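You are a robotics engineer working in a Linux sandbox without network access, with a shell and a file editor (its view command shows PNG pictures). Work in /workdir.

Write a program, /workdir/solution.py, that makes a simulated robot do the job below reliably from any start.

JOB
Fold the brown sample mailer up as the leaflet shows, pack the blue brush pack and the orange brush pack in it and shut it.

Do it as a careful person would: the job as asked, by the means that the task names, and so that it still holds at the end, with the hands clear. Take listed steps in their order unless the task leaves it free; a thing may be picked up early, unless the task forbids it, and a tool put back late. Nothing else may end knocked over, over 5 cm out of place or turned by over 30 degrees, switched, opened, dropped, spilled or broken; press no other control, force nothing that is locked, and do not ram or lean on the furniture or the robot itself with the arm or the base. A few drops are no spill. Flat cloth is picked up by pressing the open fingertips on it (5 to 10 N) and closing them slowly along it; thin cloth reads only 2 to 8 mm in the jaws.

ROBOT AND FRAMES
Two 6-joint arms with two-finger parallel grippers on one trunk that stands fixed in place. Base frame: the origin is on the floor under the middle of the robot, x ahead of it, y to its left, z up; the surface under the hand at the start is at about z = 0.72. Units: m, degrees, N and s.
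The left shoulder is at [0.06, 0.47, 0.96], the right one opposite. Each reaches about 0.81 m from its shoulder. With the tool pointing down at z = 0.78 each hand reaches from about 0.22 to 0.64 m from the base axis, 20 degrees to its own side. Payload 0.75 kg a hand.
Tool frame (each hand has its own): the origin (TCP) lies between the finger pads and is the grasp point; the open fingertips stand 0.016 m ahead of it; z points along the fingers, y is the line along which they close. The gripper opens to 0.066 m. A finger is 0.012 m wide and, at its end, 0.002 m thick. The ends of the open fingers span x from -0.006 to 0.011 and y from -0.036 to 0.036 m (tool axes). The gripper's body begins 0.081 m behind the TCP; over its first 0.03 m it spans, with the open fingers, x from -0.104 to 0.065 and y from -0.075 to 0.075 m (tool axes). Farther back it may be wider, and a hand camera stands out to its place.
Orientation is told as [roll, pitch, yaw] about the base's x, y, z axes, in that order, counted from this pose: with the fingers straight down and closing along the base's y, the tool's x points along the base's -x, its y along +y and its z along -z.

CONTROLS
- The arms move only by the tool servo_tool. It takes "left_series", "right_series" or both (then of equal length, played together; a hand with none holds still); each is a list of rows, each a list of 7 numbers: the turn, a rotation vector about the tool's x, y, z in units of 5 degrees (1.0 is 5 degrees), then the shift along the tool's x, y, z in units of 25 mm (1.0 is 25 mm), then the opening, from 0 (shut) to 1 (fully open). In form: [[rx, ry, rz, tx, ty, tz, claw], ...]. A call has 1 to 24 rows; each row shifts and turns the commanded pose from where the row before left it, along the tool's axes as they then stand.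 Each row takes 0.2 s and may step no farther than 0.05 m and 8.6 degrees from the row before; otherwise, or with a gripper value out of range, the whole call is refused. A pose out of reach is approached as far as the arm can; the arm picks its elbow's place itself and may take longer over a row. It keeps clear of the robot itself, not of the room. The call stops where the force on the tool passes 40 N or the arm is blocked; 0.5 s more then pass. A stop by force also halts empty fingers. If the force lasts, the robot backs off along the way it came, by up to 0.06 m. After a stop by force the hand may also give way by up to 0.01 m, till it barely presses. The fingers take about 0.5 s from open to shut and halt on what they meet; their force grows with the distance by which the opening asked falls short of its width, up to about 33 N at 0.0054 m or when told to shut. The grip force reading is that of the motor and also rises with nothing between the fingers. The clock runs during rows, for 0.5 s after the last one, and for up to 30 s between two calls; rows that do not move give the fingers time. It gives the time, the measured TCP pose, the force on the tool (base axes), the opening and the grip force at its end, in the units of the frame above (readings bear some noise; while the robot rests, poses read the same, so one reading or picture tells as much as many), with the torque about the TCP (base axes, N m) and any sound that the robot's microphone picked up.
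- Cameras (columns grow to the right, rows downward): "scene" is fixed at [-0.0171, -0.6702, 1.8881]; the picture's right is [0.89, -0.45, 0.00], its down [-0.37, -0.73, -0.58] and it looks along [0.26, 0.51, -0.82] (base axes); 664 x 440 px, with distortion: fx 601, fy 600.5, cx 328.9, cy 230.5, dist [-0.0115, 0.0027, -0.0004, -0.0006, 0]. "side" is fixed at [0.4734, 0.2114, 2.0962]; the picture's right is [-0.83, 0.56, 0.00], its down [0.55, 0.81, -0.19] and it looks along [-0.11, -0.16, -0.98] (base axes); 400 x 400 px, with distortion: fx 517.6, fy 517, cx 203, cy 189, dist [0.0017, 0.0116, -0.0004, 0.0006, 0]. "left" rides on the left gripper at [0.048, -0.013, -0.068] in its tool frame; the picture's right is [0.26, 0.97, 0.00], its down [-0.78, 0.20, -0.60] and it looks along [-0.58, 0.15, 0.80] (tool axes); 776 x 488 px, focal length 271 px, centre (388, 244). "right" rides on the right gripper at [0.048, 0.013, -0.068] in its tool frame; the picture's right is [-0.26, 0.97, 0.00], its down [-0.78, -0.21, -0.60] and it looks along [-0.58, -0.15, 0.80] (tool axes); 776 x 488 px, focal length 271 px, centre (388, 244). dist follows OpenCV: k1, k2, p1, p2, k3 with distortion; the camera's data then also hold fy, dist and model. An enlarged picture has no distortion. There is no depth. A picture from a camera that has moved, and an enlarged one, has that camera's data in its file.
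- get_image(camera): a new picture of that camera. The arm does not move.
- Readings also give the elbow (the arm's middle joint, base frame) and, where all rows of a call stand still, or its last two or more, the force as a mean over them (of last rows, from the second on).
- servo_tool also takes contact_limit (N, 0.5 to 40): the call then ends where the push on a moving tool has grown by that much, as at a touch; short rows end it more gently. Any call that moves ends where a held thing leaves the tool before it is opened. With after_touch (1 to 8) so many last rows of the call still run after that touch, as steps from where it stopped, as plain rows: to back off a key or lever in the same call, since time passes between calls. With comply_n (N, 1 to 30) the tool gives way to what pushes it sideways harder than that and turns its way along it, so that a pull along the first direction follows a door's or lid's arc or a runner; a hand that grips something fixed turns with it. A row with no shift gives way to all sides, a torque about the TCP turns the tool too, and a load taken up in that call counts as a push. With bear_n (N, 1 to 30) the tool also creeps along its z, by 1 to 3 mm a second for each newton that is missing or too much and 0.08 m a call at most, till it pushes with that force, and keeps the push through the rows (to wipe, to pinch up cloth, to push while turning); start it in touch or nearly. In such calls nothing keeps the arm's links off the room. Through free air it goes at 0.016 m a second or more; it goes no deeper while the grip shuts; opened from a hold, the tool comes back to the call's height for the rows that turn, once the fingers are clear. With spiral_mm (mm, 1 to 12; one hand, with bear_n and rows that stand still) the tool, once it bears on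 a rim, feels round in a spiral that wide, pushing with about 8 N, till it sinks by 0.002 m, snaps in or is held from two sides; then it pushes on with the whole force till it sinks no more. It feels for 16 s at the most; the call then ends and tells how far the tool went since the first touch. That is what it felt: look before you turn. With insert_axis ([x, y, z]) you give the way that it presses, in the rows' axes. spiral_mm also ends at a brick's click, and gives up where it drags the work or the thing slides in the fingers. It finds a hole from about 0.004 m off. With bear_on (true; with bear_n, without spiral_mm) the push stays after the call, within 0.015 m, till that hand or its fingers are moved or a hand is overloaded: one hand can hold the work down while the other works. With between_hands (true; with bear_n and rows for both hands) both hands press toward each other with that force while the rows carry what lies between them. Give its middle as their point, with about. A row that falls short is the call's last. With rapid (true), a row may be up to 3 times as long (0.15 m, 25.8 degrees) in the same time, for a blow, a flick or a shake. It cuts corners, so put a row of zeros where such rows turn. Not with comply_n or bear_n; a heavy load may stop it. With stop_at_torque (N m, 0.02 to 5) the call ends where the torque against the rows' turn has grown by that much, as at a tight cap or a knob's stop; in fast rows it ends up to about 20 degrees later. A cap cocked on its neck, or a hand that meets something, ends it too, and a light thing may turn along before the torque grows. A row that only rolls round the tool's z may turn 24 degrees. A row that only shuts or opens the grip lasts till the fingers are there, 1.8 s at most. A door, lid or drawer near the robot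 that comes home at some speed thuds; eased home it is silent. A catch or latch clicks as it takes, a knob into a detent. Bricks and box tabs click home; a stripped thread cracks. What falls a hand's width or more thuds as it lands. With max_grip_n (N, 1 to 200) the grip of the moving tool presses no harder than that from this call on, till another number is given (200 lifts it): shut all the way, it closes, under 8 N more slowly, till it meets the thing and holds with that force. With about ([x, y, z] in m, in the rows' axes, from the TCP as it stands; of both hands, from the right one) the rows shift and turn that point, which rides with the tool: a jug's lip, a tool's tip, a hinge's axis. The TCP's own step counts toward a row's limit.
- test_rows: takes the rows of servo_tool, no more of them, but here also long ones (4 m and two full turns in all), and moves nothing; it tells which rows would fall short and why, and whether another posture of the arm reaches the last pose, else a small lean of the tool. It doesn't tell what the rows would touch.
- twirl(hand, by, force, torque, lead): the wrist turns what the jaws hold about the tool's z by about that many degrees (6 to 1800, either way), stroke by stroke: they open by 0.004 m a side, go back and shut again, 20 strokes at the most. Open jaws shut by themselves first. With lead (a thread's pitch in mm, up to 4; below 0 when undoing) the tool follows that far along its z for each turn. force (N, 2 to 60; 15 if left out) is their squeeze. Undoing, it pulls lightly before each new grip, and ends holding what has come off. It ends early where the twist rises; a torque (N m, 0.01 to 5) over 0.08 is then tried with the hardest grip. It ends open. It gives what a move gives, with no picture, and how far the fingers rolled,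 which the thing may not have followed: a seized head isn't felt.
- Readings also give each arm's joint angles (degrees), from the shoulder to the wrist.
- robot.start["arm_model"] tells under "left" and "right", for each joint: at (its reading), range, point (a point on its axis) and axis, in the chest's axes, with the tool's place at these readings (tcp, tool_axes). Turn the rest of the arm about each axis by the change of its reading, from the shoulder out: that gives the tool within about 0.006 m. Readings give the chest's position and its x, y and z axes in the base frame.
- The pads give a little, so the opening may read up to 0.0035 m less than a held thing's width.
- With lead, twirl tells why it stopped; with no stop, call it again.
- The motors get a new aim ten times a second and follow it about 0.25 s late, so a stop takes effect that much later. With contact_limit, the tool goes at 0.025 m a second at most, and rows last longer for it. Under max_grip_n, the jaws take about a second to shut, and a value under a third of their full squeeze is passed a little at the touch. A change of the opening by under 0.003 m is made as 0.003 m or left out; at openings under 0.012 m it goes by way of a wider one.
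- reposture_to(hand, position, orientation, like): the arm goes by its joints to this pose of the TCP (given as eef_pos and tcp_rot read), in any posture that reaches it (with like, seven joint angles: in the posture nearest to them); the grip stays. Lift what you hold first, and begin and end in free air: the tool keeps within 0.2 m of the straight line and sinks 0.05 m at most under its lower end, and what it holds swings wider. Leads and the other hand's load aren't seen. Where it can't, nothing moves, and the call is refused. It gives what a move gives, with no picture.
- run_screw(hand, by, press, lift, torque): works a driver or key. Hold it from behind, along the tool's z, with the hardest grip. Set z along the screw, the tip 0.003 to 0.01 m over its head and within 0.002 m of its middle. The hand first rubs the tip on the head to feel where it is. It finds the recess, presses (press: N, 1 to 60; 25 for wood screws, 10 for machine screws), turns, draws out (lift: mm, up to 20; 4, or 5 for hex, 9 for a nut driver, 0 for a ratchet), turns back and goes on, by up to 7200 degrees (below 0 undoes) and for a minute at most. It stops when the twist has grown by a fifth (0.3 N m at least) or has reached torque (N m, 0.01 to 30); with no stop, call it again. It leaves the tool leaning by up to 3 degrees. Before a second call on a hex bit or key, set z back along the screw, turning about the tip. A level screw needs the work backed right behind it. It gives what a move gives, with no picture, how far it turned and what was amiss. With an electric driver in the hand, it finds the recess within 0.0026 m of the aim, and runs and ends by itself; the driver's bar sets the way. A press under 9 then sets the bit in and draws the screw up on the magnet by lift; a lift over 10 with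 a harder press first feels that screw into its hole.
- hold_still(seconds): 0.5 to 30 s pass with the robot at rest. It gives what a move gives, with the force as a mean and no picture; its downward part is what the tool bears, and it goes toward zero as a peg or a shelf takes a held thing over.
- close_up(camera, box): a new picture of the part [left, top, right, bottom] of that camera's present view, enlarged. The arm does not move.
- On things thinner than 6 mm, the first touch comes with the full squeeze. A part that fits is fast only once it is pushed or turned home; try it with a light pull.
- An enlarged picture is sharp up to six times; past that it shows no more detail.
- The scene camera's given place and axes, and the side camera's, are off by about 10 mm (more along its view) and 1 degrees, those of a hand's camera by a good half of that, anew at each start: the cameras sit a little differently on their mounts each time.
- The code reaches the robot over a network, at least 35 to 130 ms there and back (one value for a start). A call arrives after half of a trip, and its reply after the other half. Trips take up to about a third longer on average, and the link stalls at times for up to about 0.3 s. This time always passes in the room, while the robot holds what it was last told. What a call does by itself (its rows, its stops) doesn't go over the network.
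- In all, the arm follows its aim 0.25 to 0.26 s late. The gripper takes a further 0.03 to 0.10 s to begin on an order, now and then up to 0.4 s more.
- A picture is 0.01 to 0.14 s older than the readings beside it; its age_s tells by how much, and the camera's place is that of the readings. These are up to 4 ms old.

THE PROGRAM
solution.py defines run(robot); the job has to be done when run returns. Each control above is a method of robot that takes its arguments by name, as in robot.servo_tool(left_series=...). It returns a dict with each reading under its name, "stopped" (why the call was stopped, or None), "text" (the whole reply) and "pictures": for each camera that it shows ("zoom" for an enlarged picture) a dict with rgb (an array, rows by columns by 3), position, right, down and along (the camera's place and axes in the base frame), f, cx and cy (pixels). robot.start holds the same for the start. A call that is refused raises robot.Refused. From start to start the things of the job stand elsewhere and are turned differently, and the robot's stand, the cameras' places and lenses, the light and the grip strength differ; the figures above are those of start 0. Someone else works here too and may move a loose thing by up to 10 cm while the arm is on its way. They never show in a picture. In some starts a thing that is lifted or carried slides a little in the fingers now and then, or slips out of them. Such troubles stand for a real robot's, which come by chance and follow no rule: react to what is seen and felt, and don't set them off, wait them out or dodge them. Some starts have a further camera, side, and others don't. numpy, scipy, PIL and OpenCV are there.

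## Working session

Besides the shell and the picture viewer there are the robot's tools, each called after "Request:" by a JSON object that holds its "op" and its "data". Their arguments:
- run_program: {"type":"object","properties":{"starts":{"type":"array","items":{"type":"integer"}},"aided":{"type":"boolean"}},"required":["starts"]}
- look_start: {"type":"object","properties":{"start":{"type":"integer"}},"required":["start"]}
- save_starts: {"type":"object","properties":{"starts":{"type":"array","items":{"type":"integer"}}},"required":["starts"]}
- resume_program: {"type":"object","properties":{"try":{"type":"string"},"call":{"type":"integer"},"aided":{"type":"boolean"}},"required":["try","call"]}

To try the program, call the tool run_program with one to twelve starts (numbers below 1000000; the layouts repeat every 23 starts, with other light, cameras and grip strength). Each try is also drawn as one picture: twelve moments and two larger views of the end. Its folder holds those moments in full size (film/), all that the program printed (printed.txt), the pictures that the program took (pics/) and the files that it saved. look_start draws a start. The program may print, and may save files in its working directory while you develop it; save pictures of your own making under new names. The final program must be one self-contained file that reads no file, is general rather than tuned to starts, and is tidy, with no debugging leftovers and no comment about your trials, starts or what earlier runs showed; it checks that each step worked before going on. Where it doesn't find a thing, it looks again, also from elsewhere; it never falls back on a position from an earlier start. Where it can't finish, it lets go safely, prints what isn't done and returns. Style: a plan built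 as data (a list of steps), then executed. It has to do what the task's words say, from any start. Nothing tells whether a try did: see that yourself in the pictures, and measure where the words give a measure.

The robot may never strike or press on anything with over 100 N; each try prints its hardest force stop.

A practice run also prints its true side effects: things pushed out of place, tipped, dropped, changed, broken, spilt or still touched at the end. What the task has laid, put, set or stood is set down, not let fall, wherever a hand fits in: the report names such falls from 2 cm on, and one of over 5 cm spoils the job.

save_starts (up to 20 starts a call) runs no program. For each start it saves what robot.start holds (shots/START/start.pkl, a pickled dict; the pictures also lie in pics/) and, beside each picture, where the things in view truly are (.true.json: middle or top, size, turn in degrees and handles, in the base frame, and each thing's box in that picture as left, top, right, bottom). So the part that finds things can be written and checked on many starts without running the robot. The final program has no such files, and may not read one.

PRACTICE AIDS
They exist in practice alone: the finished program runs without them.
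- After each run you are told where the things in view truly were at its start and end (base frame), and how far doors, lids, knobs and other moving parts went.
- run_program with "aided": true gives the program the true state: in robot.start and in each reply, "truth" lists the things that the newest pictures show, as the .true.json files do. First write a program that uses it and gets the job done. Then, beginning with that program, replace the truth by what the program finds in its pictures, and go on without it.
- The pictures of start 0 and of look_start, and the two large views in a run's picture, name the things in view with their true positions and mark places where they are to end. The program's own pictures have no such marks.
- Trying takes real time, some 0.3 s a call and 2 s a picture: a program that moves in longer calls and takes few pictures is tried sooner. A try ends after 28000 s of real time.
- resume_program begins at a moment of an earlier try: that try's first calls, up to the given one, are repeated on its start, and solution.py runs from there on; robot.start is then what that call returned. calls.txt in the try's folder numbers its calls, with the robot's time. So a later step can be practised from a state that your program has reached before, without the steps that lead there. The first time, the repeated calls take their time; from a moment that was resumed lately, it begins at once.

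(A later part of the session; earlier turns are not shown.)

```bash
cd /workdir/dev; sed -n 1,420p steps.py
```

```text
HOME={'left':np.array([5,-15,105.]),'right':np.array([30,-5,95.])}
def home(b,*hands):
    """take hands up and aside"""
    for h in hands: travel(b,h,np.r_[HOME[h],b.arm[h].qg[3:]])
def hover(b,h,goal,rise,back=0):
    """travel to a pose above a waypoint and behind it (mm)"""
    p,R,width,q=goal; travel(b,h,b.arm[h].joints(p-R[:,2]*back/1000+UPWARD*rise/1000,R,q),width)
def approach(b,h,goal,rise,back=0):
    """come down to a waypoint, once a mailer that no hand holds is seen to be in its place"""
    hover(b,h,goal,rise,back); p,R,width,_=goal
    if not b.holder: glance(b,h)
    b.move(h,[(p-R[:,2]*back/1000,R,width)]*(back>0)+[goal],step=0.02,free=True)
def leave(b,h,rise,back=0):
    """draw a hand back along its fingers, then up (mm)"""
    b.bear(h,0); b.move(h,[b.here(h,back=back)]*(back>0)+[b.here(h,(0,0,rise),back)],step=0.02)
def shut_jaws(way):
    """the same waypoints with the jaws told to shut"""
    return [(p,R,0,*q) for p,R,_,*q in way]
def outline(angles,below=0.035):
    """the cut edges near the table (m, mailer frame)"""
    Rs,ts=panel_frames(angles); P=np.einsum('nij,nj->ni',Rs[S_PANEL],S_POINT)+ts[S_PANEL]
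    return P[(S_HINGE<0)&(P[:,2]<below),:2]
def pose_of(b): return np.array([*b.c[:2],rv(b.M)[2]])
def set_pose(b,pose): b.M,b.c=turned(pose)
def tray_gap(b,P):
    """how far points keep from the tray"""
    q=(P-b.tray[:2])@ex([0,0,b.tray[2]])[:2,:2]
    return np.linalg.norm(np.maximum(abs(q)-[0.085,0.095],0),axis=1).min()
def find_place(b,P,best,scale,front,suits=lambda pose:True,apart=0.016):
    """a route for an outline to the clear place that is nearest to the best one for the arms"""
    start=pose_of(b); floor=np.array(PANELS['floor'][3])/1000; gap=min(apart-0.001,tray_gap(b,placed(P,start))-0.002)
    grid=np.stack(np.meshgrid(np.arange(0.29,0.47,0.005),np.arange(-0.04,0.36,0.01),np.arange(-40,21,2)),-1).reshape(-1,3)
    for goal in grid[np.argsort((((grid-best)/scale)**2).sum(1))]*[1,1,RAD]:
        Q=placed(P,goal)
        if min(Q[:,0].min(),goal[0]-front*np.cos(goal[2]))>0.178 and Q[:,0].max()<b.span[1]+0.003 and placed(floor,goal)[:,0].min()>b.span[0]-0.015 and tray_gap(b,Q)>apart and tray_gap(b,placed(P*0.5,goal))>0 and suits(goal): break
    else: raise Short('no place for the mailer')
    for y in np.arange(goal[1],0.4,0.01):
        via=np.array([goal[0],y,goal[2]])
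        if all(tray_gap(b,placed(P,start+(via-start)*u))>gap for u in np.linspace(0,1,15)): break
    return [p+(q-p)*u for p,q in ((start,via),(via,goal)) for u in np.arange(1,7)/6 if np.abs(q-p).max()>1e-3]
def carry(b,h,route,force=2):
    """slide the held mailer along a route"""
    p,R=b.arm[h].goal; p,R=(p-b.c)@b.M,b.M.T@R; b.target=route[-1] if route else pose_of(b); b.bear(h,force)
    if route: b.move(h,[(c+M@p,M@R,0) for M,c in map(turned,route)],step=0.015,ang=3)
    set_pose(b,b.target); b.note('carried to %s'%(pose_of(b)*[1,1,57.3]).round(3),h)
def arrived(b):
    """whether the mailer was seen where it was carried to"""
    return b.target is not None and (abs(pose_of(b)-b.target)<np.array([0.02,0.025,8*RAD])*(1+0.3*b.attempt)).all()
def note_room(b):
    """take the strip of table that the flat blank spans as the room to work in; the leaflet stands behind it"""
    x=placed(outline({}),pose_of(b))[:,0]; b.span=x.min(),x.max()+0.008; b.leaflet=x.max()+0.015,b.c[1]
def find_blank(b):
    """look over the table with either hand till the flat mailer is seen"""
    seen=[]; middle=b.c
    for h,aside in (('left',0),('right',-0.1),('left',0.15),('right',-0.3)):
        seen.append(gaze(b,h,patch(middle+[0,aside,0],(0.18,0.26)),(0.4,0.46,0.52),seen)); view=seen[-1]
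        pose,match,share=locate(view,view.brown,OUTLINES,TABLE,middle+[0,aside,0],0.22,np.arange(-60,61,3)*RAD,0.006); b.note('   blank %s %.2f %.2f'%((pose*[1,1,57.3]).round(3),match,share))
        if match>0.7 and share>0.4: set_pose(b,pose); return note_room(b)
        home(b,h)
    raise Short('the flat mailer is not to be seen')
def survey(b):
    """find the flat mailer and the tray, and calibrate both arms on the mailer"""
    b.ang=dict.fromkeys(HINGES,0); b.seen=None; b.tray=np.array([0.47,-0.2,0]); b.leaflet=0.52,0.2; set_pose(b,(0.38,0.2,0))
    for h,a in b.arm.items(): a.cal=np.zeros(12); a.shots=[]; a.cast=None; b.swing(h,np.r_[HOME[h],0,90,45]); b.jaws(h,66)
    find_blank(b)
    for h in HANDS: gather(b,h,7); note_room(b); home(b,h)
    locate_tray(b); home(b,'right'); gather(b,'left',1); note_room(b); b.compare()
    if shots_apart(b)>6+2*b.attempt: raise Short('the pictures of the mailer disagree')
    b.seen=state_of(b)
def astride(b,hinge,out,r,roll,width,z=0,most=8):
    """a station with one fingertip at a hinge and the hand rolled away from the panel"""
    hinge,out=np.array([*hinge,0.]),np.array([*out,0.])
    return leaned(b,hinge+out*r+UPWARD*(2.7+2*sin(max(roll,0))+z),UPWARD*cos(roll)-out*sin(roll),-out*cos(roll)-UPWARD*sin(roll),width,dict.fromkeys(('front','fearL','fearR'),0),most=most,scale=8)
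def unbite(b,h):
    """slip the jaws off a panel that they have squeezed up"""
    a=b.arm[h]; a.goal=a.pose; a.qg=a.q.copy(); a.claw=max(0,a.width-2); b.bear(h,0)
    b.move(h,[b.here(h,(0,0,2)),b.here(h,(0,0,5)),b.here(h,(0,0,9),0,min(66,a.claw+9)),b.here(h,(0,0,14),8,66),b.here(h,(0,0,18),22,66)]); b.note('let go',h)
def lever(b,h,hinge,out,length,top=48,most=8):
    """stand one fingertip behind a flat panel's hinge, squeeze its free edge with the other and roll the hand"""
    r=-2.5; wide=length+4-r; lean=-np.degrees(2.5/wide); at=lambda *v:astride(b,hinge,out,r,*v,most=most)
    way=steer(b,h,[at(lean,wide,5),at(lean,wide,-0.5)]+[at(a,length-r-1) for a in np.linspace(0,top,5)[1:]],rigid=True)
    approach(b,h,way[0],60); b.settle(h); b.move(h,way[1:2],step=0.002)
    b.press(h,(0,0,-20),1); b.note('pressed',h); b.jaws(h,0,18); b.note('bite',h)
    b.move(h,shut_jaws(way[2:]),step=0.004,ang=2,resume=False); b.note('rolled',h); b.wait(2); unbite(b,h)
def crimp(b,h,hinge,route):
    """close the jaws astride the lifted front wall till it stands pinched between them"""
    a=b.arm[h]; out=(-1,0); wide=min(66,62.4*cos(b.ang['front'])+10); at=lambda *v:astride(b,hinge,out,-2,*v)
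    way=steer(b,h,[at(0,wide,z) for z in (35,5)]+[at(roll,wide) for roll in range(0,41,10)]+carried(b,at(0,0),route[2::3])+carried(b,at(42,0),route[-1:]),rigid=True)
    approach(b,h,way[0],40); b.move(h,way[1:2],free=True); b.settle(h); b.move(h,way[2:3],step=0.002); b.press(h,(0,0,-8),1); b.note('pressed',h)
    def opened(w,width): p,R=w[:2]; return p-R[:,1]*np.sign(R[:,1]@b.M@[*out,0])*(wide-width)/2000,R,width
    for w in way[2:7]:
        was=np.inf
        while a.width<was-2.5:
            was=a.width; b.move(h,[opened(w,max(0,was-6.5))],step=0.004,ang=3,resume=False,max_grip_n=25); b.note('crimp',h)
            if a.width<6: b.jaws(h,0,30); b.move(h,[opened(way[2],0)]); return True
    b.wait(2); unbite(b,h); return False
def nudge(b,h,far):
    """push the flat blank away from the robot by its thumb notch"""
    at=lambda X,z:leaned(b,np.array([X,0,z]),np.array([sin(24),0,cos(24)]),np.array([0,1.,0]),0,{},most=8)
    way=steer(b,h,[at(-115,8),at(-115,1),at(-109+far,1)],rigid=True)
    approach(b,h,way[0],60); b.settle(h,0.002); b.move(h,way[1:2],step=0.003); b.press(h,(0,0,-3),1); b.note('down',h)
    b.move(h,[b.here(h,(6+far,0,0))],step=0.004); b.note('nudged',h); b.move(h,[b.here(h,(-3,0,4))]); leave(b,h,60); b.c=b.c+b.M[:,0]*far/1000; look(b,h)
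def front_wall(b,h):
    """lever the front wall off the table, pinch it upright, slide the blank clear by it and crease it"""
    hinge=-51.5,-42 if pose_of(b)[2]>0 else 42; notch=(-51.5,0),(-1,0); at=lambda *v:astride(b,hinge,(-1,0),*v)
    for _ in range(3):
        lack=max(0.181-(p[:,None]+BODY@R.transpose(0,2,1))[...,0].min(1).max() for p,R,*_ in (astride(b,*notch,-2.5,-2.5,60),at(-2,0,66)))
        if lack>0: nudge(b,h,min(1000*lack+4,18))
    b.span=b.span[0],max(b.span[1],placed(outline({}),pose_of(b))[:,0].max()); route=lambda:find_place(b,outline({'front':85}),(0.335,0.18,-2),(0.02,0.03,4),0.145)
    for _ in range(6):
        if b.ang['front']<14: lever(b,h,*notch,53.5,most=16)
        elif crimp(b,h,hinge,route()): break
        leave(b,h,50); b.ang['front']=max(b.ang['front'],24); look(b,h,'front')
    else: raise Short('the front wall does not come up')
    b.note('pinched',h,az=90,el=10); carry(b,h,route(),1); b.bear(h,6); b.c=b.c+b.M[:,0]*(b.finger(h,(1,0,0))[0]+50.2)/1000
    way=steer(b,h,[at(*v) for v in ((-2,0,3),(-2,0,50),(-4,0,56,6),(-19,0,66,6),(-19,0,66),(-19,0,40),(-19,10,26),(-19,26,21),(-19,44,11))],holding=True)
    b.move(h,way[:2]); b.bear(h,0); b.move(h,way[2:5],step=0.006); b.press(h,(0,0,-10),1)
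    b.move(h,way[5:],step=0.006,ang=3,max_grip_n=28); b.note('over',h,az=90,el=10); b.wait(4)
    b.move(h,way[:4:-1]); b.note('off',h); leave(b,h,110); b.ang['front']=80; look(b,h,'front',views=2)
def pin(b,h):
    """pin the blank to the table by its right flap"""
    approach(b,h,(*b.tip((20,-203,9),(0.2,-0.55,0.8),(0,1,0)),np.array([50,40,90,0,60,0])),90); b.settle(h,0.002)
    b.move(h,[b.here(h,(0,0,-4))],step=0.003); b.press(h,(0,0,-12))
def lift_ear(b,h):
    """lever a back ear off the table, as a handle for the back wall"""
    lever(b,h,(80,90),(0,1),48,44); leave(b,h,100); b.ang['bearL']=24; look(b,h,'bearL')
def flipped(h,w):
    """a waypoint with the joint angles of the flipped wrist"""
    q=ik(h,*w[:2],True)
    if q is None: raise Short('out of reach for the %s arm'%h)
    return *w,q
def raise_back(b,h):
    """take the lifted ear and swing the back wall up by it"""
    out=(1,0,0); fork=lambda a,d,z,up,w=66:b.on('bearL',{'bearL':a},(97,90+d,z),(sin(15),cos(15)*cos(up),cos(15)*sin(up)),out,w,(0,0,-1))
    approach(b,h,flipped(h,fork(15,68,-9,28)),90); b.settle(h); b.note('before',h)
    b.move(h,[fork(18,36,-6,26),fork(32,34,-3,14),fork(46,30,-1.5,0),fork(46,16,-1.5,0),fork(46,16,-1.5,0,14)],step=0.006)
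    b.jaws(h,0,28); b.note('ear gripped',h); b.bear(h,2)
    roll=lambda th:b.on('bearL',{'back':th,'bearL':np.interp(th,[0,45,85],[46,33,0])},(97,106,0),(sin(15),cos(15),0),out)
    if b.arm[h].width>1.2: b.move(h,[roll(th) for th in np.linspace(0,104,15)[1:]]); b.note('roll',h); b.wait(2); b.move(h,[roll(th) for th in (90,80,70,60)]); b.ang.update(back=52,bearL=12)
    b.bear(h,0); b.jaws(h,40); b.note('rest',h); leave(b,h,60,40); look(b,h,'back','bearL')
def press_back(b,h):
    """take the back wall by its edge and press it far over, so that it springs back to upright"""
    out=(1,0,0); under=(0,0,-1); deep=lambda th,y=81,w=0:b.on('back',{'back':th},(105,y,0),(sin(25),cos(25),0),out,w); start=b.ang['back']
    approach(b,h,flipped(h,deep(start,150,44)),40); b.move(h,[deep(start,81,44)]); b.jaws(h,0,28); b.note('wall gripped',h)
    if not 1<b.arm[h].width<7: raise Short('the back wall is not in the jaws')
    b.bear(h,2); b.move(h,[deep(th) for th in np.linspace(start,120,9)[1:]]); b.note('roll',h,az=90,el=30)
    def push(th,r,u):
        lag=u*(th-112); n=np.array([-sin(lag),0,-cos(lag)]); along=np.array([cos(lag),0,-sin(lag)])
        return b.on('back',{'back':th},(51.5+r,81,-1.35),along*sin(25+5*u)+np.array([0,cos(25),0])+n*0.15*u,along,3+u*47,under)
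    b.move(h,[push(122,54,0.5),push(124,54,1)],step=0.003); b.note('open',h,az=90,el=5)
    b.move(h,[push(130,53,1),push(136,51,1),push(141,50,1)],step=0.004); b.note('push',h)
    b.press(h,b.M@[-4,0,-17]); b.note('pressed',h,az=90,el=5); b.wait(5); b.bear(h,0)
    back=lambda th:b.on('back',{'back':th},(98,81,-1.35),(sin(25),cos(25),-0.1),out,50,under)
    b.arm[h].claw=55; b.move(h,[(*w[:2],55) for w in (push(126,48,1),back(112),back(100),back(88),back(75))]); b.note('off',h)
    leave(b,h,90,80); b.ang.update(back=82,bearL=0,bearR=-4); look(b,h,'back','lid','front',views=2)
def front_grip(b,h,angle,width):
    """a station for holding the front wall near its end"""
    s=SIDE[h]; leans=[(t,m) for t in range(4,37,8) for m in (s,-s)]; a=max(angle,84)
    ways=[b.tip(point('front',{'front':angle},(-95.5-0.45*max(t-20,0),s*(56-0.25*max(t-20,0)),0)),(-cos(t)*cos(a),s*sin(t),cos(t)*sin(a)),(0,m,0),width) for t,m in leans]
    return np.array([w[0] for w in ways]),np.array([w[1] for w in ways]),width,{'front':0},(),np.array([((t-20)/10)**2+4*(m!=s) for t,m in leans])
def tipped(b,p,R):
    """what poses become when the mailer is tipped up about its back edge"""
    edge=b.c+b.M@[0.0515,0,0]; turn=ex(b.M[:,1]*18*RAD)
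    return edge+(p-edge)@turn.T,turn@R
def reaches(b,h,stations,pose):
    """whether one of the stations' poses serves at all of them with the mailer at this place"""
    return np.min([room(b,h,*carried(b,station,[pose])[0][:2])[1] for station in stations],axis=0).max()>4
def both_reach(b):
    """a test of whether either hand can hold the front wall with the mailer at a place"""
    grips={h:[front_grip(b,h,74,30),front_grip(b,h,88,0)] for h in HANDS}
    return lambda pose:all(reaches(b,h,[*grip,tipped(b,*grip[1][:2])],pose) for h,grip in grips.items())
def take_front(b,h,route=()):
    """hold the mailer by its front wall, clear of where it and the lid's flaps will go"""
    grip=front_grip(b,h,88,0); end=route[-1] if route else pose_of(b)
    later=[(*grip[:3],{'front':0,'lid':6,'tuck':112 if b.ang['tuck']<50 else 70},(),0)] if len(b.latched)==2 else carried(b,grip,route[2::3])+carried(b,tipped(b,*grip[:2]),[end])
    way=steer(b,h,[front_grip(b,h,b.ang['front'],30),grip]+later,rigid=True)
    approach(b,h,way[0],60,30); b.jaws(h,0); b.note('front gripped',h)
    if not 1<b.arm[h].width<7: raise Short('the front wall is not in the jaws')
    b.bear(h,2); b.move(h,way[1:2]); b.ang['front']=88; b.holder=h
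def take_side(b,h):
    """hold the mailer by a finished side wall, leaning away from the lid"""
    s=SIDE[h]; body=np.array([-sin(30),0,cos(30)]); at=lambda width,back=0:leaned(b,np.array([-14,s*(90+width/2),46])+body*back,body,np.array([0,s,0]),width,dict.fromkeys(chain(h)+[k+'ear'+h[0].upper() for k in 'fb'],0),most=16,step=4)
    way=steer(b,h,[at(30,45),at(30),at(10)],rigid=True)
    approach(b,h,way[0],30,20); b.move(h,way[1:2]); b.jaws(h,0,20); b.note('side gripped',h,az=200)
    if not 5<b.arm[h].width<17: raise Short('the side wall is not in the jaws')
def bear_down(b,h):
    """press the held mailer on the table"""
    b.bear(h,10); b.move(h,[b.here(h)])
def holding_hand(b): return b.holder if b.holder in HANDS else 'right'
def let_go(b):
    """end the hold on the mailer"""
    h=holding_hand(b); b.bear(h,0)
    if b.holder=='pin': leave(b,h,90)
    else: b.move(h,[b.here(h,width=30)]); leave(b,h,80,65 if b.holder=='side' else 40)
    if b.holder in HANDS and not b.latched: b.ang['front']=84
    home(b,h); b.holder=None
def hold_by(b,holder):
    """change over to this way of holding the mailer: by a hand on the front wall, pinned flat, by the right side, or not at all"""
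    if b.holder and (b.holder!=holder or holder!='pin' and b.arm[holding_hand(b)].width<0.8): let_go(b)
< truncated lines 200-237 >
..._place(b,outline(b.ang,0.008),(0.345,0.155,3),(0.02,0.03,6),0.14,both_reach(b),0.008)); bear_down(b,h); look(b,OTHER[h],'back','lid')
def square(b,h):
    """push the back wall upright by the lid and let it come back slowly, so that its ears lie low"""
    s=SIDE[h]; start=b.ang['back']+b.ang['lid']
    def at(a,gap=0,out=0): A={'back':min(a-b.ang['lid'],91),'lid':max(a-91,b.ang['lid'])}; return poke(b,point('lid',A,(208,s*(68+out),-3-gap)),A,['lid','tuck','wing'+h[0].upper()])
    way=steer(b,h,[at(start,22,25),at(start,14),at(90),at(99),at(90),at(80),at(80,10,25)],rigid=True)
    approach(b,h,way[0],40,20); b.move(h,way[1:4],step=0.012); b.note('pushed',h,az=90,el=10); b.wait(1)
    b.move(h,way[4:6],step=0.005); b.move(h,way[6:]); leave(b,h,40,20); b.ang['back']=84; look(b,h,'back')
def wall_jaws(b,h,low,lean,width,outer=90,most=36):
    """a station with the outer fingertip on the outer wall and the jaws across the rolled wall"""
    s=SIDE[h]; n=h[0].upper(); P=point('outer'+n,{'outer'+n:outer},(4,s*(92+low),-1.35+min(0,lean)*0.2)); lean+=90-outer
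    return leaned(b,P,np.array([0,s*sin(lean),cos(lean)]),np.array([0,s*cos(lean),-sin(lean)]),width,dict.fromkeys(chain(h)+['fear'+n,'bear'+n],0),most=most,step=4,pivot=20)
def wring(b,h):
    """pinch the double wall and lean the hand inward, which shears the inner wall down till its tab clicks"""
    s=SIDE[h]; g=OTHER[h]; b.jaws(h,12); a=b.arm[h]; p,R=a.goal; level=b.arm[g].goal; y=R[:,1]*np.sign(R[:,1]@b.M[:,1]*s); pivot=p+(y*4-R[:,2]*14)/1000; foot=b.c+b.M[:,1]*s*0.095
    def about(at,t,p,R): turn=ex(b.M[:,0]*s*t*RAD); return at+turn@(p-at),turn@R
    for t in (12,18,20):
        leant=about(pivot,t,p-y*(30*sin(max(t-6,0)))/2000,R); options=[about(foot,-tip,*leant) for tip in range(t+1)]
        tip=int(np.argmax(room_near(b,h,*map(np.array,zip(*options)),a.qg)[1][:t+1]>3)); b.jaws(h,0,18)
        if tip: b.bear(g,0)
        b.move(h,[(*options[tip],0)],step=0.004,ang=3,other=tip and [(*about(foot,-tip,*level),0)]); b.fine('wrung %d'%tip,h); b.jaws(h,a.width+6); b.fine('eased',h)
        if tip: b.bear(g,10); b.move(h,[(p,R,a.claw)],other=[(*level,0)])
        if 'click' in b.heard: break
        b.move(h,[(p,R,16)])
    b.move(h,[(p,R,32)])
def roll_wall(b,h):
    """roll the wall top and the inner wall over the ears, between the jaws"""
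    s=SIDE[h]; X=4; finger=lambda *v:flap_finger(b,h,*v); on=lambda *v:on_flap(h,*v,X=X); jaws=lambda *v:wall_jaws(b,h,*v)
    if b.ang['back']<84.5 or b.attempt or not b.latched: square(b,h)
    def pinch(bend,d,low,outer=90,slack=0):
        top=min(90,0.8*bend); y,z=(on(163+d,90,top,bend-top)-[0,s*94.6,low])[1:]; return jaws(low,np.degrees(np.arctan2(z,-s*y)),np.hypot(y,z)+slack,outer)
    outer,top,inner=[b.ang[k] for k in chain(h)]; fresh=top+inner<60
    if fresh:
        enter=[finger(-1,(X,s*250,35),36,32),finger(1,(X,s*205,58),36,32)]+[finger(1,on(192,*A),up,w) for A,up,w in (((48,3,2),32,36),((70,6,4),27,42),((88,12,8),22,46))]
        enter+=[pinch(*w) for w in ((45,30,52),(68,31,50),(90,32,44))]
    else: enter=[pinch(105,34,41,a,slack) for a,slack in ((outer-12,26),(outer,16),(72,8))]
    way=steer(b,h,enter+[pinch(*w) for w in ((105,34,41),(120,37,37),(135,41,31),(148,46,26))]+[jaws(21,-6,w) for w in (28,20,14,8)]); b.heard=''
    approach(b,h,way[0],*((70,10) if fresh else (30,40))); b.note('before',h)
    for part in (way[1:-8],way[-8:-3],way[-3:]): b.move(h,part,step=0.008,max_grip_n=200); b.fine('roll',h)
    wring(b,h); leave(b,h,50,50); b.note('side done',h,az=200)
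    b.ang.update(zip(chain(h),(90,82,98) if 'click' in b.heard else (52,38,70))); look(b,h,*chain(h))
def latched(b,h):
    """whether a side wall was seen to stand rolled in"""
    outer,top,inner=[b.ang[k] for k in chain(h)]
    if outer>80 and top+inner>155: b.latched.add(h); b.ang.update(zip(chain(h),(90,82,98)))
    return h in b.latched
Load=namedtuple('Load','corners way_back')
def boxed(b,name):
    """the corners of a pack as last seen (mm, mailer frame)"""
    return (pack_corners(b.packs[name])-b.c)@b.M*1000
def packed(b,name):
    """whether a pack was seen to lie inside, clear of where the wings and the tuck flap go"""
    if name not in b.packs: return False
    P=boxed(b,name); slack=3*b.attempt
    return (abs(P)<[58,90,58]).all() and abs(P[:,1].mean())<7+slack and P[:,0].min()>-44-slack
def pack_way(b,h,pack,X,lean):
    """the waypoints that take a pack to its place, with the hand leaning away from the lid"""
    inside=over_floor(b,pack); M=upright(pack.axes); wide=2*pack.half[0]; sides=(0,12,-12,24,-24) if inside else (0,12,-12)
    ways=[(M@ex([0,0,end*np.pi]),attitude(np.array([0,-sin(t),cos(t)]),np.array([0,m,0.])),ex([0,side*RAD,0]),ex([-tilt*RAD,0,0])@ex([0,-lean*RAD,0]),np.array([0,y,pack.half[2]-11]),((t-30)/18)**2+(side/7)**2+(tilt/5)**2+(y/50)**2)
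          for end in (0,1) for t in range(6,55,8) for m in (1,-1) for side in sides for tilt in (0,6,12,16) for y in (-42,-20)]
    E,R,S,T,grip,dislike=map(np.array,zip(*ways)); turn=lambda R,P:np.einsum('nij,nj->ni',R,P); low=abs(T[:,2])@pack.half
    pick=lambda rise,width:(pack.centre+turn(E,grip+UPWARD*(rise+abs(S[:,2,:1])*wide/4)-S@R@[4,0,16])/1000,E@S@R,width,{},(),dislike*(rise==0))
    put=lambda X,Y,rise:(b.c+(turn(T,grip-R@[4,0,16])+[X,Y,4+rise]+UPWARD*low[:,None])@b.M.T/1000,b.M@T@R,wide+6,{},(),0)
    if inside: stations=[pick(0,wide+10),pick(8,wide),put(X,0,0)]
    else:
        aside=put(-20,-250,75); lifted=pick(50 if (pack.centre-b.c)@b.M[:,1]<-0.15 else 95,wide)
        stations=[pick(0,wide+20),lifted,(aside[0],*lifted[1:]),aside,put(X-20,0,85),put(X-4,0,55),put(X,0,0)]
    return steer(b,h,stations[::-1],rigid=True,turn=180)[::-1]
def pack_in(b,h,name,X,lean):
    """pick a pack up, wherever it lies, and set it down in the mailer"""
    a=b.arm[h]; look(b,h,'back','lid'); pack=locate_pack(b,h,name,b.packs[name].centre if name in b.packs else b.tray); wide=2*pack.half[0]
    if packed(b,name): return
    way=pack_way(b,h,pack,X,lean); inside=over_floor(b,pack); hover(b,h,way[0],90 if inside else 60)
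    b.want(name); worth,near=fit_pack(b,[snap(b,h)],name,pack); b.found(name,near,worth); turn=upright(near.axes)@upright(pack.axes).T; del b.packs[name]
    if worth<0.3 or np.linalg.norm((near.centre-pack.centre)[:2])>0.012 or turn[0,0]<cos(10): raise Short('the %s has been moved'%name)
    way[:2]=[(np.r_[near.centre[:2],pack.centre[2]]+turn@(p-pack.centre),turn@R,*rest) for p,R,*rest in way[:2]]
    b.move(h,way[:1],step=0.015,free=True); b.jaws(h,0,18); b.note('pack gripped',h); p,R=a.pose; corners=(pack_corners(near)-p)@R
    for i,w in enumerate(way[1:],1):
        if not wide-6<a.width<wide+6: raise Short('the %s is not in the jaws'%name)
        b.load=Load(corners,shut_jaws(way[i-1::-1]))
        if i==len(way)-2 and not inside: glance(b,h)
        b.move(h,shut_jaws([w]),step=0.008 if i==len(way)-1 else 0.02,ang=7,resume=False)
    b.note('pack down',h,az=-90,el=10); b.load=None; b.send({h:[(a.qc,width) for width in wide+np.array([-3,1,5,8])]})
    b.move(h,[b.here(h,(0,0,25)),b.here(h,(-10,0,90))]); b.note('pack in',h,az=180,el=70); look(b,h); locate_pack(b,h,name,b.c)
def at_back(b,name):
    """whether a pack was seen to leave room for another in front of it"""
    return name in b.packs and boxed(b,name)[:,0].min()>8-3*b.attempt
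def push_back(b,h,name):
    """push a pack against the back wall with two fingertips"""
    if name not in b.packs or b.attempt: locate_pack(b,h,name,b.c)
    if at_back(b,name): return
    P=boxed(b,name); face=max(P[:,0].min(),-14); del b.packs[name]; home(b,OTHER[h])
    at=lambda X,z:leaned(b,np.array([X,P[:,1].mean()+22,z]),np.array([-sin(12),0,cos(12)]),np.array([0,1.,0]),44,{},most=20,step=4)
    way=steer(b,h,[at(face-12,72),at(face-11,40),at(face-10,13)]+[at(X,13) for X in np.linspace(face-6,7,3)]+[at(0,20),at(-8,75)],turn=20)
    approach(b,h,way[0],40); b.move(h,way[1:6],step=0.006); b.note('pushed',h,az=90,el=20); b.move(h,way[6:]); leave(b,h,30); look(b,h); locate_pack(b,h,name,b.c)
def beside(b,h,panel,A,P,width,finger,leans,best,pushed=()):
    """a station for a hand that comes from the side with its jaws across a panel of the lid"""
    s=SIDE[h]; options=[(t,m) for t in leans for m in (1,-1)]; turn=panel_frames(A)[0][NAMES.index(panel)]
    ways=[b.tip(P,turn@(sin(t),s*cos(t),0),turn@(m*cos(t),-m*s*sin(t),0),width,None if finger is None else turn@(0,0,finger)) for t,m in options]
    return np.array([w[0] for w in ways]),np.array([w[1] for w in ways]),width,A,pushed,np.array([((t-best)/20)**2 for t,m in options])
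def fold_tuck(b,h):
    """take the tuck flap by its edge and bend it over"""
    s=SIDE[h]; back,lid,start=[b.ang[k] for k in ('back','lid','tuck')]
    def at(a,width=0,Y=60):
        A={'back':back,'tuck':a,'lid':lid+np.interp(a-start,[0,30],[0,4])}; station=beside(b,h,'tuck',A,point('tuck',A,(242,s*Y,0)),width,None,range(-16,49,8),8)
        return (*station[:3],{**A,'tuck':a+180},(),station[5])
    way=steer(b,h,[at(start,36,100),at(start,36)]+[at(a) for a in np.linspace(start,112,7)[1:]]+[at(66),at(66,30),at(66,30,100)],rigid=True)
    approach(b,h,way[0],30,20); b.move(h,way[1:2]); b.jaws(h,0,30); b.note('flap gripped',h,az=200)
    b.move(h,way[2:8],step=0.008,ang=6); b.note('flap folded',h,az=200); b.wait(3); b.move(h,way[8:],ang=6); leave(b,h,30,20); b.note('flap done',h); b.ang['tuck']=63; look(b,h,'tuck','lid')
def fold_wing(b,h):
    """push a wing in with one finger and squeeze it against the lid with the other behind"""
    s=SIDE[h]; name='wing'+h[0].upper(); back,lid,start=[b.ang[k] for k in ('back','lid',name)]
    def at(a,width=66,gap=0,out=0,give=0):
        A={'back':back,name:a,'lid':lid+give}; return beside(b,h,'lid',A,point(name,A,(172,s*(124+out),-2.5-gap)),width,1,range(-8,41,8),16,[name])
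    push=[at(a,give=np.interp(a-start,[0,20,70,110],[0,6,6,0])*(start<60)) for a in np.linspace(start,128,7)]
    way=steer(b,h,[at(start,gap=16,out=30),at(start,gap=14)]+push+[at(160,15.5-1.5*b.attempt),at(120),at(90),at(90,gap=25)],rigid=True)
    approach(b,h,way[0],30,20); b.move(h,way[1:9]); b.note('wing in',h,az=90*s,el=60); b.move(h,way[9:10],step=0.005,max_grip_n=200); b.note('wing over',h,az=90*s,el=60); b.wait(5)
    b.move(h,way[10:],step=0.015); leave(b,h,30,40); b.note('wing done',h); b.ang[name]=93; look(b,h,name,'lid')
def shut_lid(b,h):
    """take the lid and its flap between the fingers, bring them down with the flap inside the front wall, and press them home"""
    s=SIDE[h]; look(b,h,'lid','tuck'); lid,flap=b.ang['lid']+b.ang['back']-90,b.ang['tuck']
    def vee(lid,flap,gap=0,width=None,roll=0):
        A={'back':b.ang['back'],'lid':lid+90-b.ang['back'],'tuck':flap}; rear,front=point('lid',A,(182.1,s*45,-1.35)),point('tuck',A,(246.1,s*45,-1.35))
        across=ex([0,roll*RAD,0])@unit(rear-front); up=np.cross(across,[0,1.,0])
        return leaned(b,rear+up*gap,unit(up+[0,s,0]),across,width or np.linalg.norm(rear-front),A,['lid','tuck'],scale=30)
    fold=[vee(a,np.interp(a,[lid,max(44,lid+1)],[flap,114])) for a in np.linspace(lid,66,8)]
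    way=steer(b,h,[vee(lid,flap,25,66),vee(lid,flap,3,66)]+fold+[vee(68,100,0,50,10),vee(76,96,0,66,25),vee(84,92,0,66,36),vee(90,90,0,66,45)])
    approach(b,h,way[0],30,20); b.move(h,way[1:3]); b.note('vee',h,az=90*s,el=5)
    for i,k in ((3,6),(6,8),(8,10),(10,12),(12,14)): b.move(h,way[i:k],step=0.007,max_grip_n=200); b.note('shut%d'%k,h,az=-90*s,el=5)
    b.press(h,(0,0,-6),2); b.note('pressed',h); b.wait(5); leave(b,h,60); b.note('shut',h,az=200); b.ang.update(lid=90,tuck=90); look(b,h,'lid','tuck',views=2); b.note('later',h)
def back_off(b):
    """set a held pack back, open both hands and lift them clear"""
    for a in b.arm.values(): a.goal=a.pose; a.qg=a.q.copy(); a.cmd=a.rp,a.rR; a.qc=a.q.copy(); a.bear=np.zeros(3)
    acts=[lambda:b.move('right',b.load.way_back,step=0.015,ang=7,resume=False)] if b.load and b.arm['right'].width>10 else []
    for h in sorted(HANDS,key=lambda h:h==holding_hand(b)):
        acts+=[lambda h=h:b.jaws(h,min(66,b.arm[h].width+24)),lambda h=h:b.move(h,[b.here(h,back=40)]),lambda h=h:b.move(h,[b.here(h,(0,0,60))]),lambda h=h:home(b,h)]
    for act in acts:
        try: act()
        except (Short,b.r.Refused) as why: print('  while backing off:',why)
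    b.holder=b.load=None
Step=namedtuple('Step','what act args holder hinges done')
def past(**angles):
    """a check that hinges were seen beyond these angles"""
    return lambda b:all(b.ang[k]>a for k,a in angles.items())
def ear_steps(h):
    ears={wall:wall[0]+'ear'+h[0].upper() for wall in ('back','front')}
    return [Step('turn the %s %s ear in'%(h,wall),turn_ear,(h,wall),OTHER[h],[ear],past(**{ear:84})) for wall,ear in ears.items()]
def raise_step(h): return Step('raise the %s outer wall'%h,raise_wall,(h,),OTHER[h],chain(h),past(**{chain(h)[0]:32}))
def roll_step(h): return Step('roll the %s wall in'%h,roll_wall,(h,),OTHER[h],chain(h),lambda b:latched(b,h))
def pack_step(name,X,lean): return Step('pack the '+name,pack_in,('right',name,X,lean),None,(),lambda b:packed(b,name))
PLAN=[Step('find the mailer and the tray',survey,(),None,(),lambda b:b.seen is not None),
 Step('fold the front wall up',front_wall,('left',),None,['front'],past(front=70)),
 Step('lift a back ear',lift_ear,('left',),'pin',['bearL'],past(bearL=14)),
 Step('raise the back wall',raise_back,('left',),'pin',['back','bearL'],past(back=35)),
 Step('crease the back wall',press_back,('left',),'pin',['back'],past(back=72)),
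 Step('bring the mailer near',bring_near,('left',),None,(),arrived),
 *ear_steps('right'),*ear_steps('left'),raise_step('left'),roll_step('left'),raise_step('right'),
 Step('draw the mailer near',draw_near,('left',),'left',(),arrived),roll_step('right'),
 Step('make room for packing',make_room,('left',),'left',(),arrived),
 pack_step(PACKS[0],6,24),Step('push the %s to the back'%PACKS[0],push_back,('left',PACKS[0]),None,(),lambda b:at_back(b,PACKS[0])),pack_step(PACKS[1],-14,10),
 Step('fold the tuck flap',fold_tuck,('right',),'left',['tuck'],past(tuck=50)),
 Step('fold the right wing',fold_wing,('right',),'left',['wingR'],past(wingR=86)),
 Step('fold the left wing',fold_wing,('left',),'side',['wingL'],past(wingL=86)),
 Step('shut the lid',shut_lid,('left',),None,['lid','tuck'],past(lid=82,tuck=75))]
def attempt(b,step):
    """do one step till its check is met; after a mishap, back off and look again first"""
    b.target=None
    for b.attempt in range(5):
        try:
            if b.astray:
                back_off(b)
                if b.seen is not None: look(b,HANDS[1-b.attempt%2],*step.hinges,views=2)
                b.astray=False
                if step.done(b): return True
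            hold_by(b,step.holder); step.act(b,*step.args)
            if step.done(b): return True
            print('  not yet')
        except Exception as why:
            b.failed(why); print('  stopped:',why); b.astray=True
    return False
```

```bash
cd /workdir/dev; sed -n 198,240p steps.py; cat main.py; cat rem.py; cat aids.py
```

```text
    """change over to this way of holding the mailer: by a hand on the front wall, pinned flat, by the right side, or not at all"""
    if b.holder and (b.holder!=holder or holder!='pin' and b.arm[holding_hand(b)].width<0.8): let_go(b)
    if b.holder==holder: return
    h=holder if holder in HANDS else 'right'
    if holder=='pin': pin(b,h); b.holder=holder; return
    home(b,OTHER[h]); look(b,h,'front'); (take_side if holder=='side' else take_front)(b,h); b.holder=holder; bear_down(b,h); look(b,OTHER[h],'back')
def bring_near(b,h):
    """carry the mailer to where both hands reach its ears"""
    route=find_place(b,outline(b.ang),(0.345,0.12,0),(0.03,0.03,8),0.14,both_reach(b)); take_front(b,h,route); carry(b,h,route); bear_down(b,h); look(b,OTHER[h],'back','bearR')
def turn_ear(b,h,wall):
    """push an ear in with the fingertips, far past square, and let it come back"""
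    s=SIDE[h]; e=1 if wall=='back' else -1; panel=wall[0]+'ear'+h[0].upper(); start=b.ang[panel]
    def at(a,gap=0,rise=0):
        A={wall:np.interp(a,[0,50,95,150],[b.ang[wall],88,88,73 if wall=='back' else 88]),panel:a,'sway':(-10,0,9)}
        return poke(b,point(panel,A,(e*74,s*np.interp(a,[60,110],[120,129]),-4.5-gap))+UPWARD*rise,A,[panel])
    way=steer(b,h,[poke(b,np.array([e*80,s*158,48]),{},[panel]),at(start,12,4)]+[at(a) for a in np.linspace(start,157+4*min(b.attempt,2),9)]+[at(a) for a in (130,105,86)]+[at(86,14,4),poke(b,np.array([e*15,s*140,55]),{panel:86},[panel])])
    approach(b,h,way[0],60); b.note('start',h)
    b.move(h,way[1:11],step=0.012,ang=6); b.note('ear in',h,az=90*s,el=50,half=0.17); b.wait(4)
    b.move(h,way[11:],step=0.02,ang=7); leave(b,h,55); b.note('ear done',h); b.ang[panel]=91; look(b,h,panel,wall)
def chain(h): return [k+h[0].upper() for k in ('outer','top','inner')]
def on_flap(h,r,*angles,X=6): return point(chain(h)[2],dict(zip(chain(h),angles)),(X,SIDE[h]*r,-1.35))
def flap_finger(b,h,which,P,up,width):
    """a station for the upper (1) or lower (-1) finger of a hand that comes from the side"""
    s=SIDE[h]; return leaned(b,np.array(P,float),np.array([0,s*cos(up),sin(up)]),which*np.array([0,-s*sin(up),cos(up)]),width,dict.fromkeys(chain(h),0),most=32)
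def raise_wall(b,h):
    """tip the mailer with the holding hand, get a finger under the side flap and lift the outer wall"""
    s=SIDE[h]; g=OTHER[h]; finger=lambda *v:flap_finger(b,h,-1,*v); level=b.arm[g].goal
    enter=[finger((-24,s*y,z),45,66) for y,z in ((241,13),(208,11))]
    rise=[finger(on_flap(h,r,*A),up,66) for r,A,up in ((172,(12,1,1),42),(168,(30,2,1),38),(170,(50,3,2),32),(174,(72,4,3),28),(180,(90,9,6),26))]
    way=steer(b,h,enter+rise+[finger((6,s*y,z),up,66) for y,z,up in ((150,68,26),(215,60,30),(240,75,34))])
    b.bear(g,0); b.move(g,[(*tipped(b,*level),0)]); approach(b,h,way[0],50,10); b.note('before',h)
    b.move(h,way[1:2],step=0.008); b.note('in',h); b.bear(g,10); b.move(g,[(*level,0)])
    b.move(h,way[2:7],step=0.008); b.note('up',h); b.wait(2); b.move(h,way[7:],step=0.016); leave(b,h,70); b.note('raised',h); b.ang[chain(h)[0]]=47; look(b,h,chain(h)[0])
def draw_near(b,h):
    """carry the mailer, its flap raised, to where the other hand reaches its side wall well"""
    grips=both_reach(b); last=[wall_jaws(b,OTHER[h],21,-6,8,most=20)]; P=np.vstack([outline(b.ang,0.008),block(np.linspace(-0.05,0.05,11),(-0.096,),(0,))[:,:2]])
    carry(b,h,find_place(b,P,(0.34,0.05,4),(0.02,0.04,8),0.14,lambda pose:reaches(b,OTHER[h],last,pose) and grips(pose),0.008)); bear_down(b,h); look(b,OTHER[h],'back')
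def make_room(b,h):
    """carry the mailer to where the tray is clear of its lid"""
    carry(b,h,find_place(b,outline(b.ang,0.008),(0.345,0.155,3),(0.02,0.03,6),0.14,both_reach(b),0.008)); bear_down(b,h); look(b,OTHER[h],'back','lid')
def square(b,h):
    """push the back wall upright by the lid and let it come back slowly, so that its ears lie low"""
    s=SIDE[h]; start=b.ang['back']+b.ang['lid']
def run(robot):
    """carry the plan out, step by step"""
    b=Rig(robot)
    for i,step in enumerate(PLAN):
        print(step.what)
        if not attempt(b,step):
            print('Not done:','; '.join(step.what for step in PLAN[i:])); return back_off(b)
    try: home(b,*HANDS)
    except (Short,robot.Refused): back_off(b)
    print('The mailer is packed and shut.')
class Counted:
    def __init__(s,r,n): s.__dict__.update(r=r,n=n)
    def __getattr__(s,k):
        v=getattr(s.r,k)
        if k in('start','Refused'): return v
        def f(**kw): s.n+=1; return v(**kw)
        return f
def run(robot):
    import base64,traceback,sys,time
    real=sys.stdout; sys.stdout=open('log.txt','w',buffering=1)
    try: run2(robot)
    finally: sys.stdout=real
def run2(robot):
    import base64,traceback,time
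    t0=time.time()
    r=Counted(robot,0); b=Rig(r)
    if STATE:
        n,d,arms=pickle.loads(base64.b64decode(STATE)); r.n=n; b.__dict__.update(d)
        for h in HANDS: b.arm[h].__dict__.update(arms[h])
        b.take(robot.start)
    try:
        for i in range(FROM,min(TO,len(PLAN))):
            st=PLAN[i]; b.tag=i; print('==',i,st.what,b.last['clock'],r.n,'real %.0f'%(time.time()-t0)); assert attempt(b,st),'gave up'
            pickle.dump((r.n,{k:v for k,v in b.__dict__.items() if k not in('r','arm','last')},{h:b.arm[h].__dict__ for h in HANDS}),open('st%d.pkl'%(i+1),'wb'))
        if TO>=len(PLAN): home(b,*HANDS)
    except Exception as e:
        print(type(e).__name__,e,[(f.name,f.lineno) for f in traceback.extract_tb(e.__traceback__)][1:])
        if hasattr(b,'c'): b.note('fail',*HANDS)
    print('end',b.last['clock'],r.n,'real %.0f'%(time.time()-t0))
import os
OFFLINE=False
LONG={'front':'front wall','back':'back wall','lid':'lid','tuck':'tuck flap'}
for n,s in (('L','left'),('R','right')):
    for k,v in dict(fear='front ear',bear='back ear',wing='lid wing',outer='outer wall',top='wall top',inner='inner wall').items(): LONG[k+n]=s+' '+v
class Aids:
    def upd(s,r):
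        s.__dict__.setdefault('T',{})
        for t in r.get('truth') or []: s.T[t['name'].replace('brown sample mailer','').strip()]=t
        if 'zoom' not in r['pictures'] and not any(h in r['pictures'] for h in HANDS) or r is s.r.start or r.get('stopped') or 'heard' in r['text']: odd(r)
    def truth(s):
        m=s.T['']; g=s.gauge
        return np.r_[(np.array(m['centre'][:2])+g[:2])*1000,(m['yaw']+90+g[2]+180)%360-180,[s.T[LONG[n]]['now'] if LONG[n] in s.T else 0 for n in HINGES]]
    gauge=np.zeros(3); tag=0; wanted=()
    def keep(s,view,cam):
        if OFFLINE:
            if os.environ.get('P'): Image.fromarray(view.rgb).save('/tmp/p%03d.png'%s.r.calls)
            return
        pickle.dump(dict(call=s.r.n,cam=cam,f=view.f,centre=view.centre,R=view.R,p=view.p,T=dict(s.T),tag=s.tag,wanted=s.wanted,gauge=s.gauge,arms={h:dict(q=a.q,cal=a.cal,width=a.width,cast=a.cast) for h,a in s.arm.items()},pose=pose_of(s),ang=dict(s.ang),seen=getattr(s,'seen',None),latched=set(s.latched),load=s.load and s.load.corners),open('k%03d.pkl'%s.r.n,'wb'))
    def want(s,*w): s.wanted=w
    def compare(s):
        if '' not in s.T: return
        m=s.T['']; s.gauge=np.r_[(s.c-m['centre'])[:2],(np.degrees(rv(s.M)[2])-m['yaw']-90+180)%360-180]; print('   vs truth',(s.gauge*[1000,1000,1]).round(1))
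    def verdict(s,fit,x,wanted):
        head='   look#%d v%d hit %.2f/%d%s'%(getattr(s.r,'n',0),len(fit.views),fit.hits.mean() if len(fit.hits) else 0,len(fit.hits),'' if fit.good else ' BAD')
        moved=x[:3]-fit.prior[:3]; head+=' moved %s'%moved.round().astype(int)*bool((abs(moved)>[4,4,2]).any())
        if '' not in s.T: return print(head,*['%s=%.0f'%(n,v) for n,v,p in zip(HINGES,x[3:],fit.prior[3:]) if n in wanted or abs(v-p)>4])
        t=s.truth(); e=x[:19]-t; e[:2]=e[:2]@ex([0,0,t[2]*RAD])[:2,:2]; off=(abs(e[:3])>[3.5,3.5,1.8]).any() or any(abs(v)>5 for n,v in zip(HINGES,e[3:]) if n[:3] not in('top','inn'))
        print(head,'err',e[:3].round(1),*['%s %.0f%+.0f'%(n,a,v) for n,a,v in zip(HINGES,t[3:],e[3:]) if n in wanted or abs(v)>5],'OFF'*bool(off),s.wanted[0]*(s.wanted==('glance',)) if s.wanted else '')
    def found(s,name,pack,worth=0):
        if pack is None: return print('   %s not found %.2f'%(name[:6],worth))
        out='   %s at %s tilt %.0f %s %.2f'%(name[:6],((pack.centre-s.c)@s.M*1000).round(),np.degrees(np.arccos(min(1,pack.axes[2,2]))),'edge'*bool(pack.half[0]<10),worth)
        if name in s.T: t=s.T[name]; out+=' err %s yaw %.1f true tilt %.0f'%(((pack.centre-t['centre']-s.gauge*[1,1,0])@s.M*1000).round(),(np.degrees(np.arctan2(pack.axes[1,1],pack.axes[0,1]))-t['yaw']-s.gauge[2]+90)%180-90,t['tilt'])
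        print(out)
    def log(s,when,*what):
        if when: print(*what)
    def steered(b,h,stations,way,cost):
        print('   steer %.0f'%cost,*['(%.0f,%.0f,%.0f)'%(np.degrees(np.arccos(-R[2,2])),np.degrees(np.arctan2(-R[1,2],-R[0,2])),np.degrees(np.arctan2(-R[1,0],-R[0,0]))) for R in [b.M.T@w[1] for w in way[::3]]])
        if os.environ.get('Q'):
            for st,(p,R,w,q) in zip(stations,way):
                at,ax=(p-b.c)@b.M*1000,b.M.T@R; P=(at+hand_points(h,w)@ax.T)[None]; A={**b.ang,**st[3]}; g,t=clearance(P,A,st[4]); print('     q',q.round().astype(int),'gap %.0f edge %.0f through %.0f low %.0f'%(g[0],edge_gap(at[None],ax[None],A)[0],t[0],P[0,24:,2].min()))
    def st(s,h):
        a=s.arm[h]; p,R=a.pose; return '%s%s F%s w%.0f'%(h[0],((p+R@np.array([0.004,0,0.016])-s.c)@s.M*1000).round(0).astype(int),(a.force@s.M).round(0).astype(int),a.width)
    def angles(s):
        if '' not in s.T: return ''
        m=s.T['']; A={k:s.T[v]['now'] for k,v in LONG.items() if v in s.T}; old=getattr(s,'told',{}); ch={k:v for k,v in A.items() if abs(v-old.get(k,0))>0.9}; s.told={**old,**ch}
        return ' '.join('%s=%.0f'%kv for kv in ch.items())+' |m %s %.0f t%d'%(((np.array(m['centre'])+s.gauge*[1,1,0]-s.c)@s.M*1000).round().astype(int)[:2],(m['yaw']+90+s.gauge[2]-np.degrees(rv(s.M)[2])+180)%360-180,m['tilt'])
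    def note(s,tag,*hands,**view):
        if not hands and not view: return print(tag)
        print(tag,*[s.st(h) for h in hands],s.angles(),s.r.report() if OFFLINE else '')
        if view and OFFLINE: s.r.view(tag,**view)
    def fine(b,tag,h):
        n=h[0].upper(); print('   ',tag,b.st(h),*['%s=%.1f'%(k,b.T[LONG[k]]['now']) for k in ('front','back','fear'+n,'bear'+n,'outer'+n,'top'+n,'inner'+n) if LONG[k] in b.T],'g%.0f'%b.arm[h].grip,b.r.report() if OFFLINE else '')
    def failed(b,why):
        import traceback
        print('   Short',type(why).__name__,why,[(f.name,f.lineno) for f in traceback.extract_tb(why.__traceback__)][1:])
        if hasattr(b,'c'): b.note('stopped',*HANDS,az=200)
for k,v in vars(Aids).items():
    if not k.startswith('__'): setattr(Rig,k,v)
```

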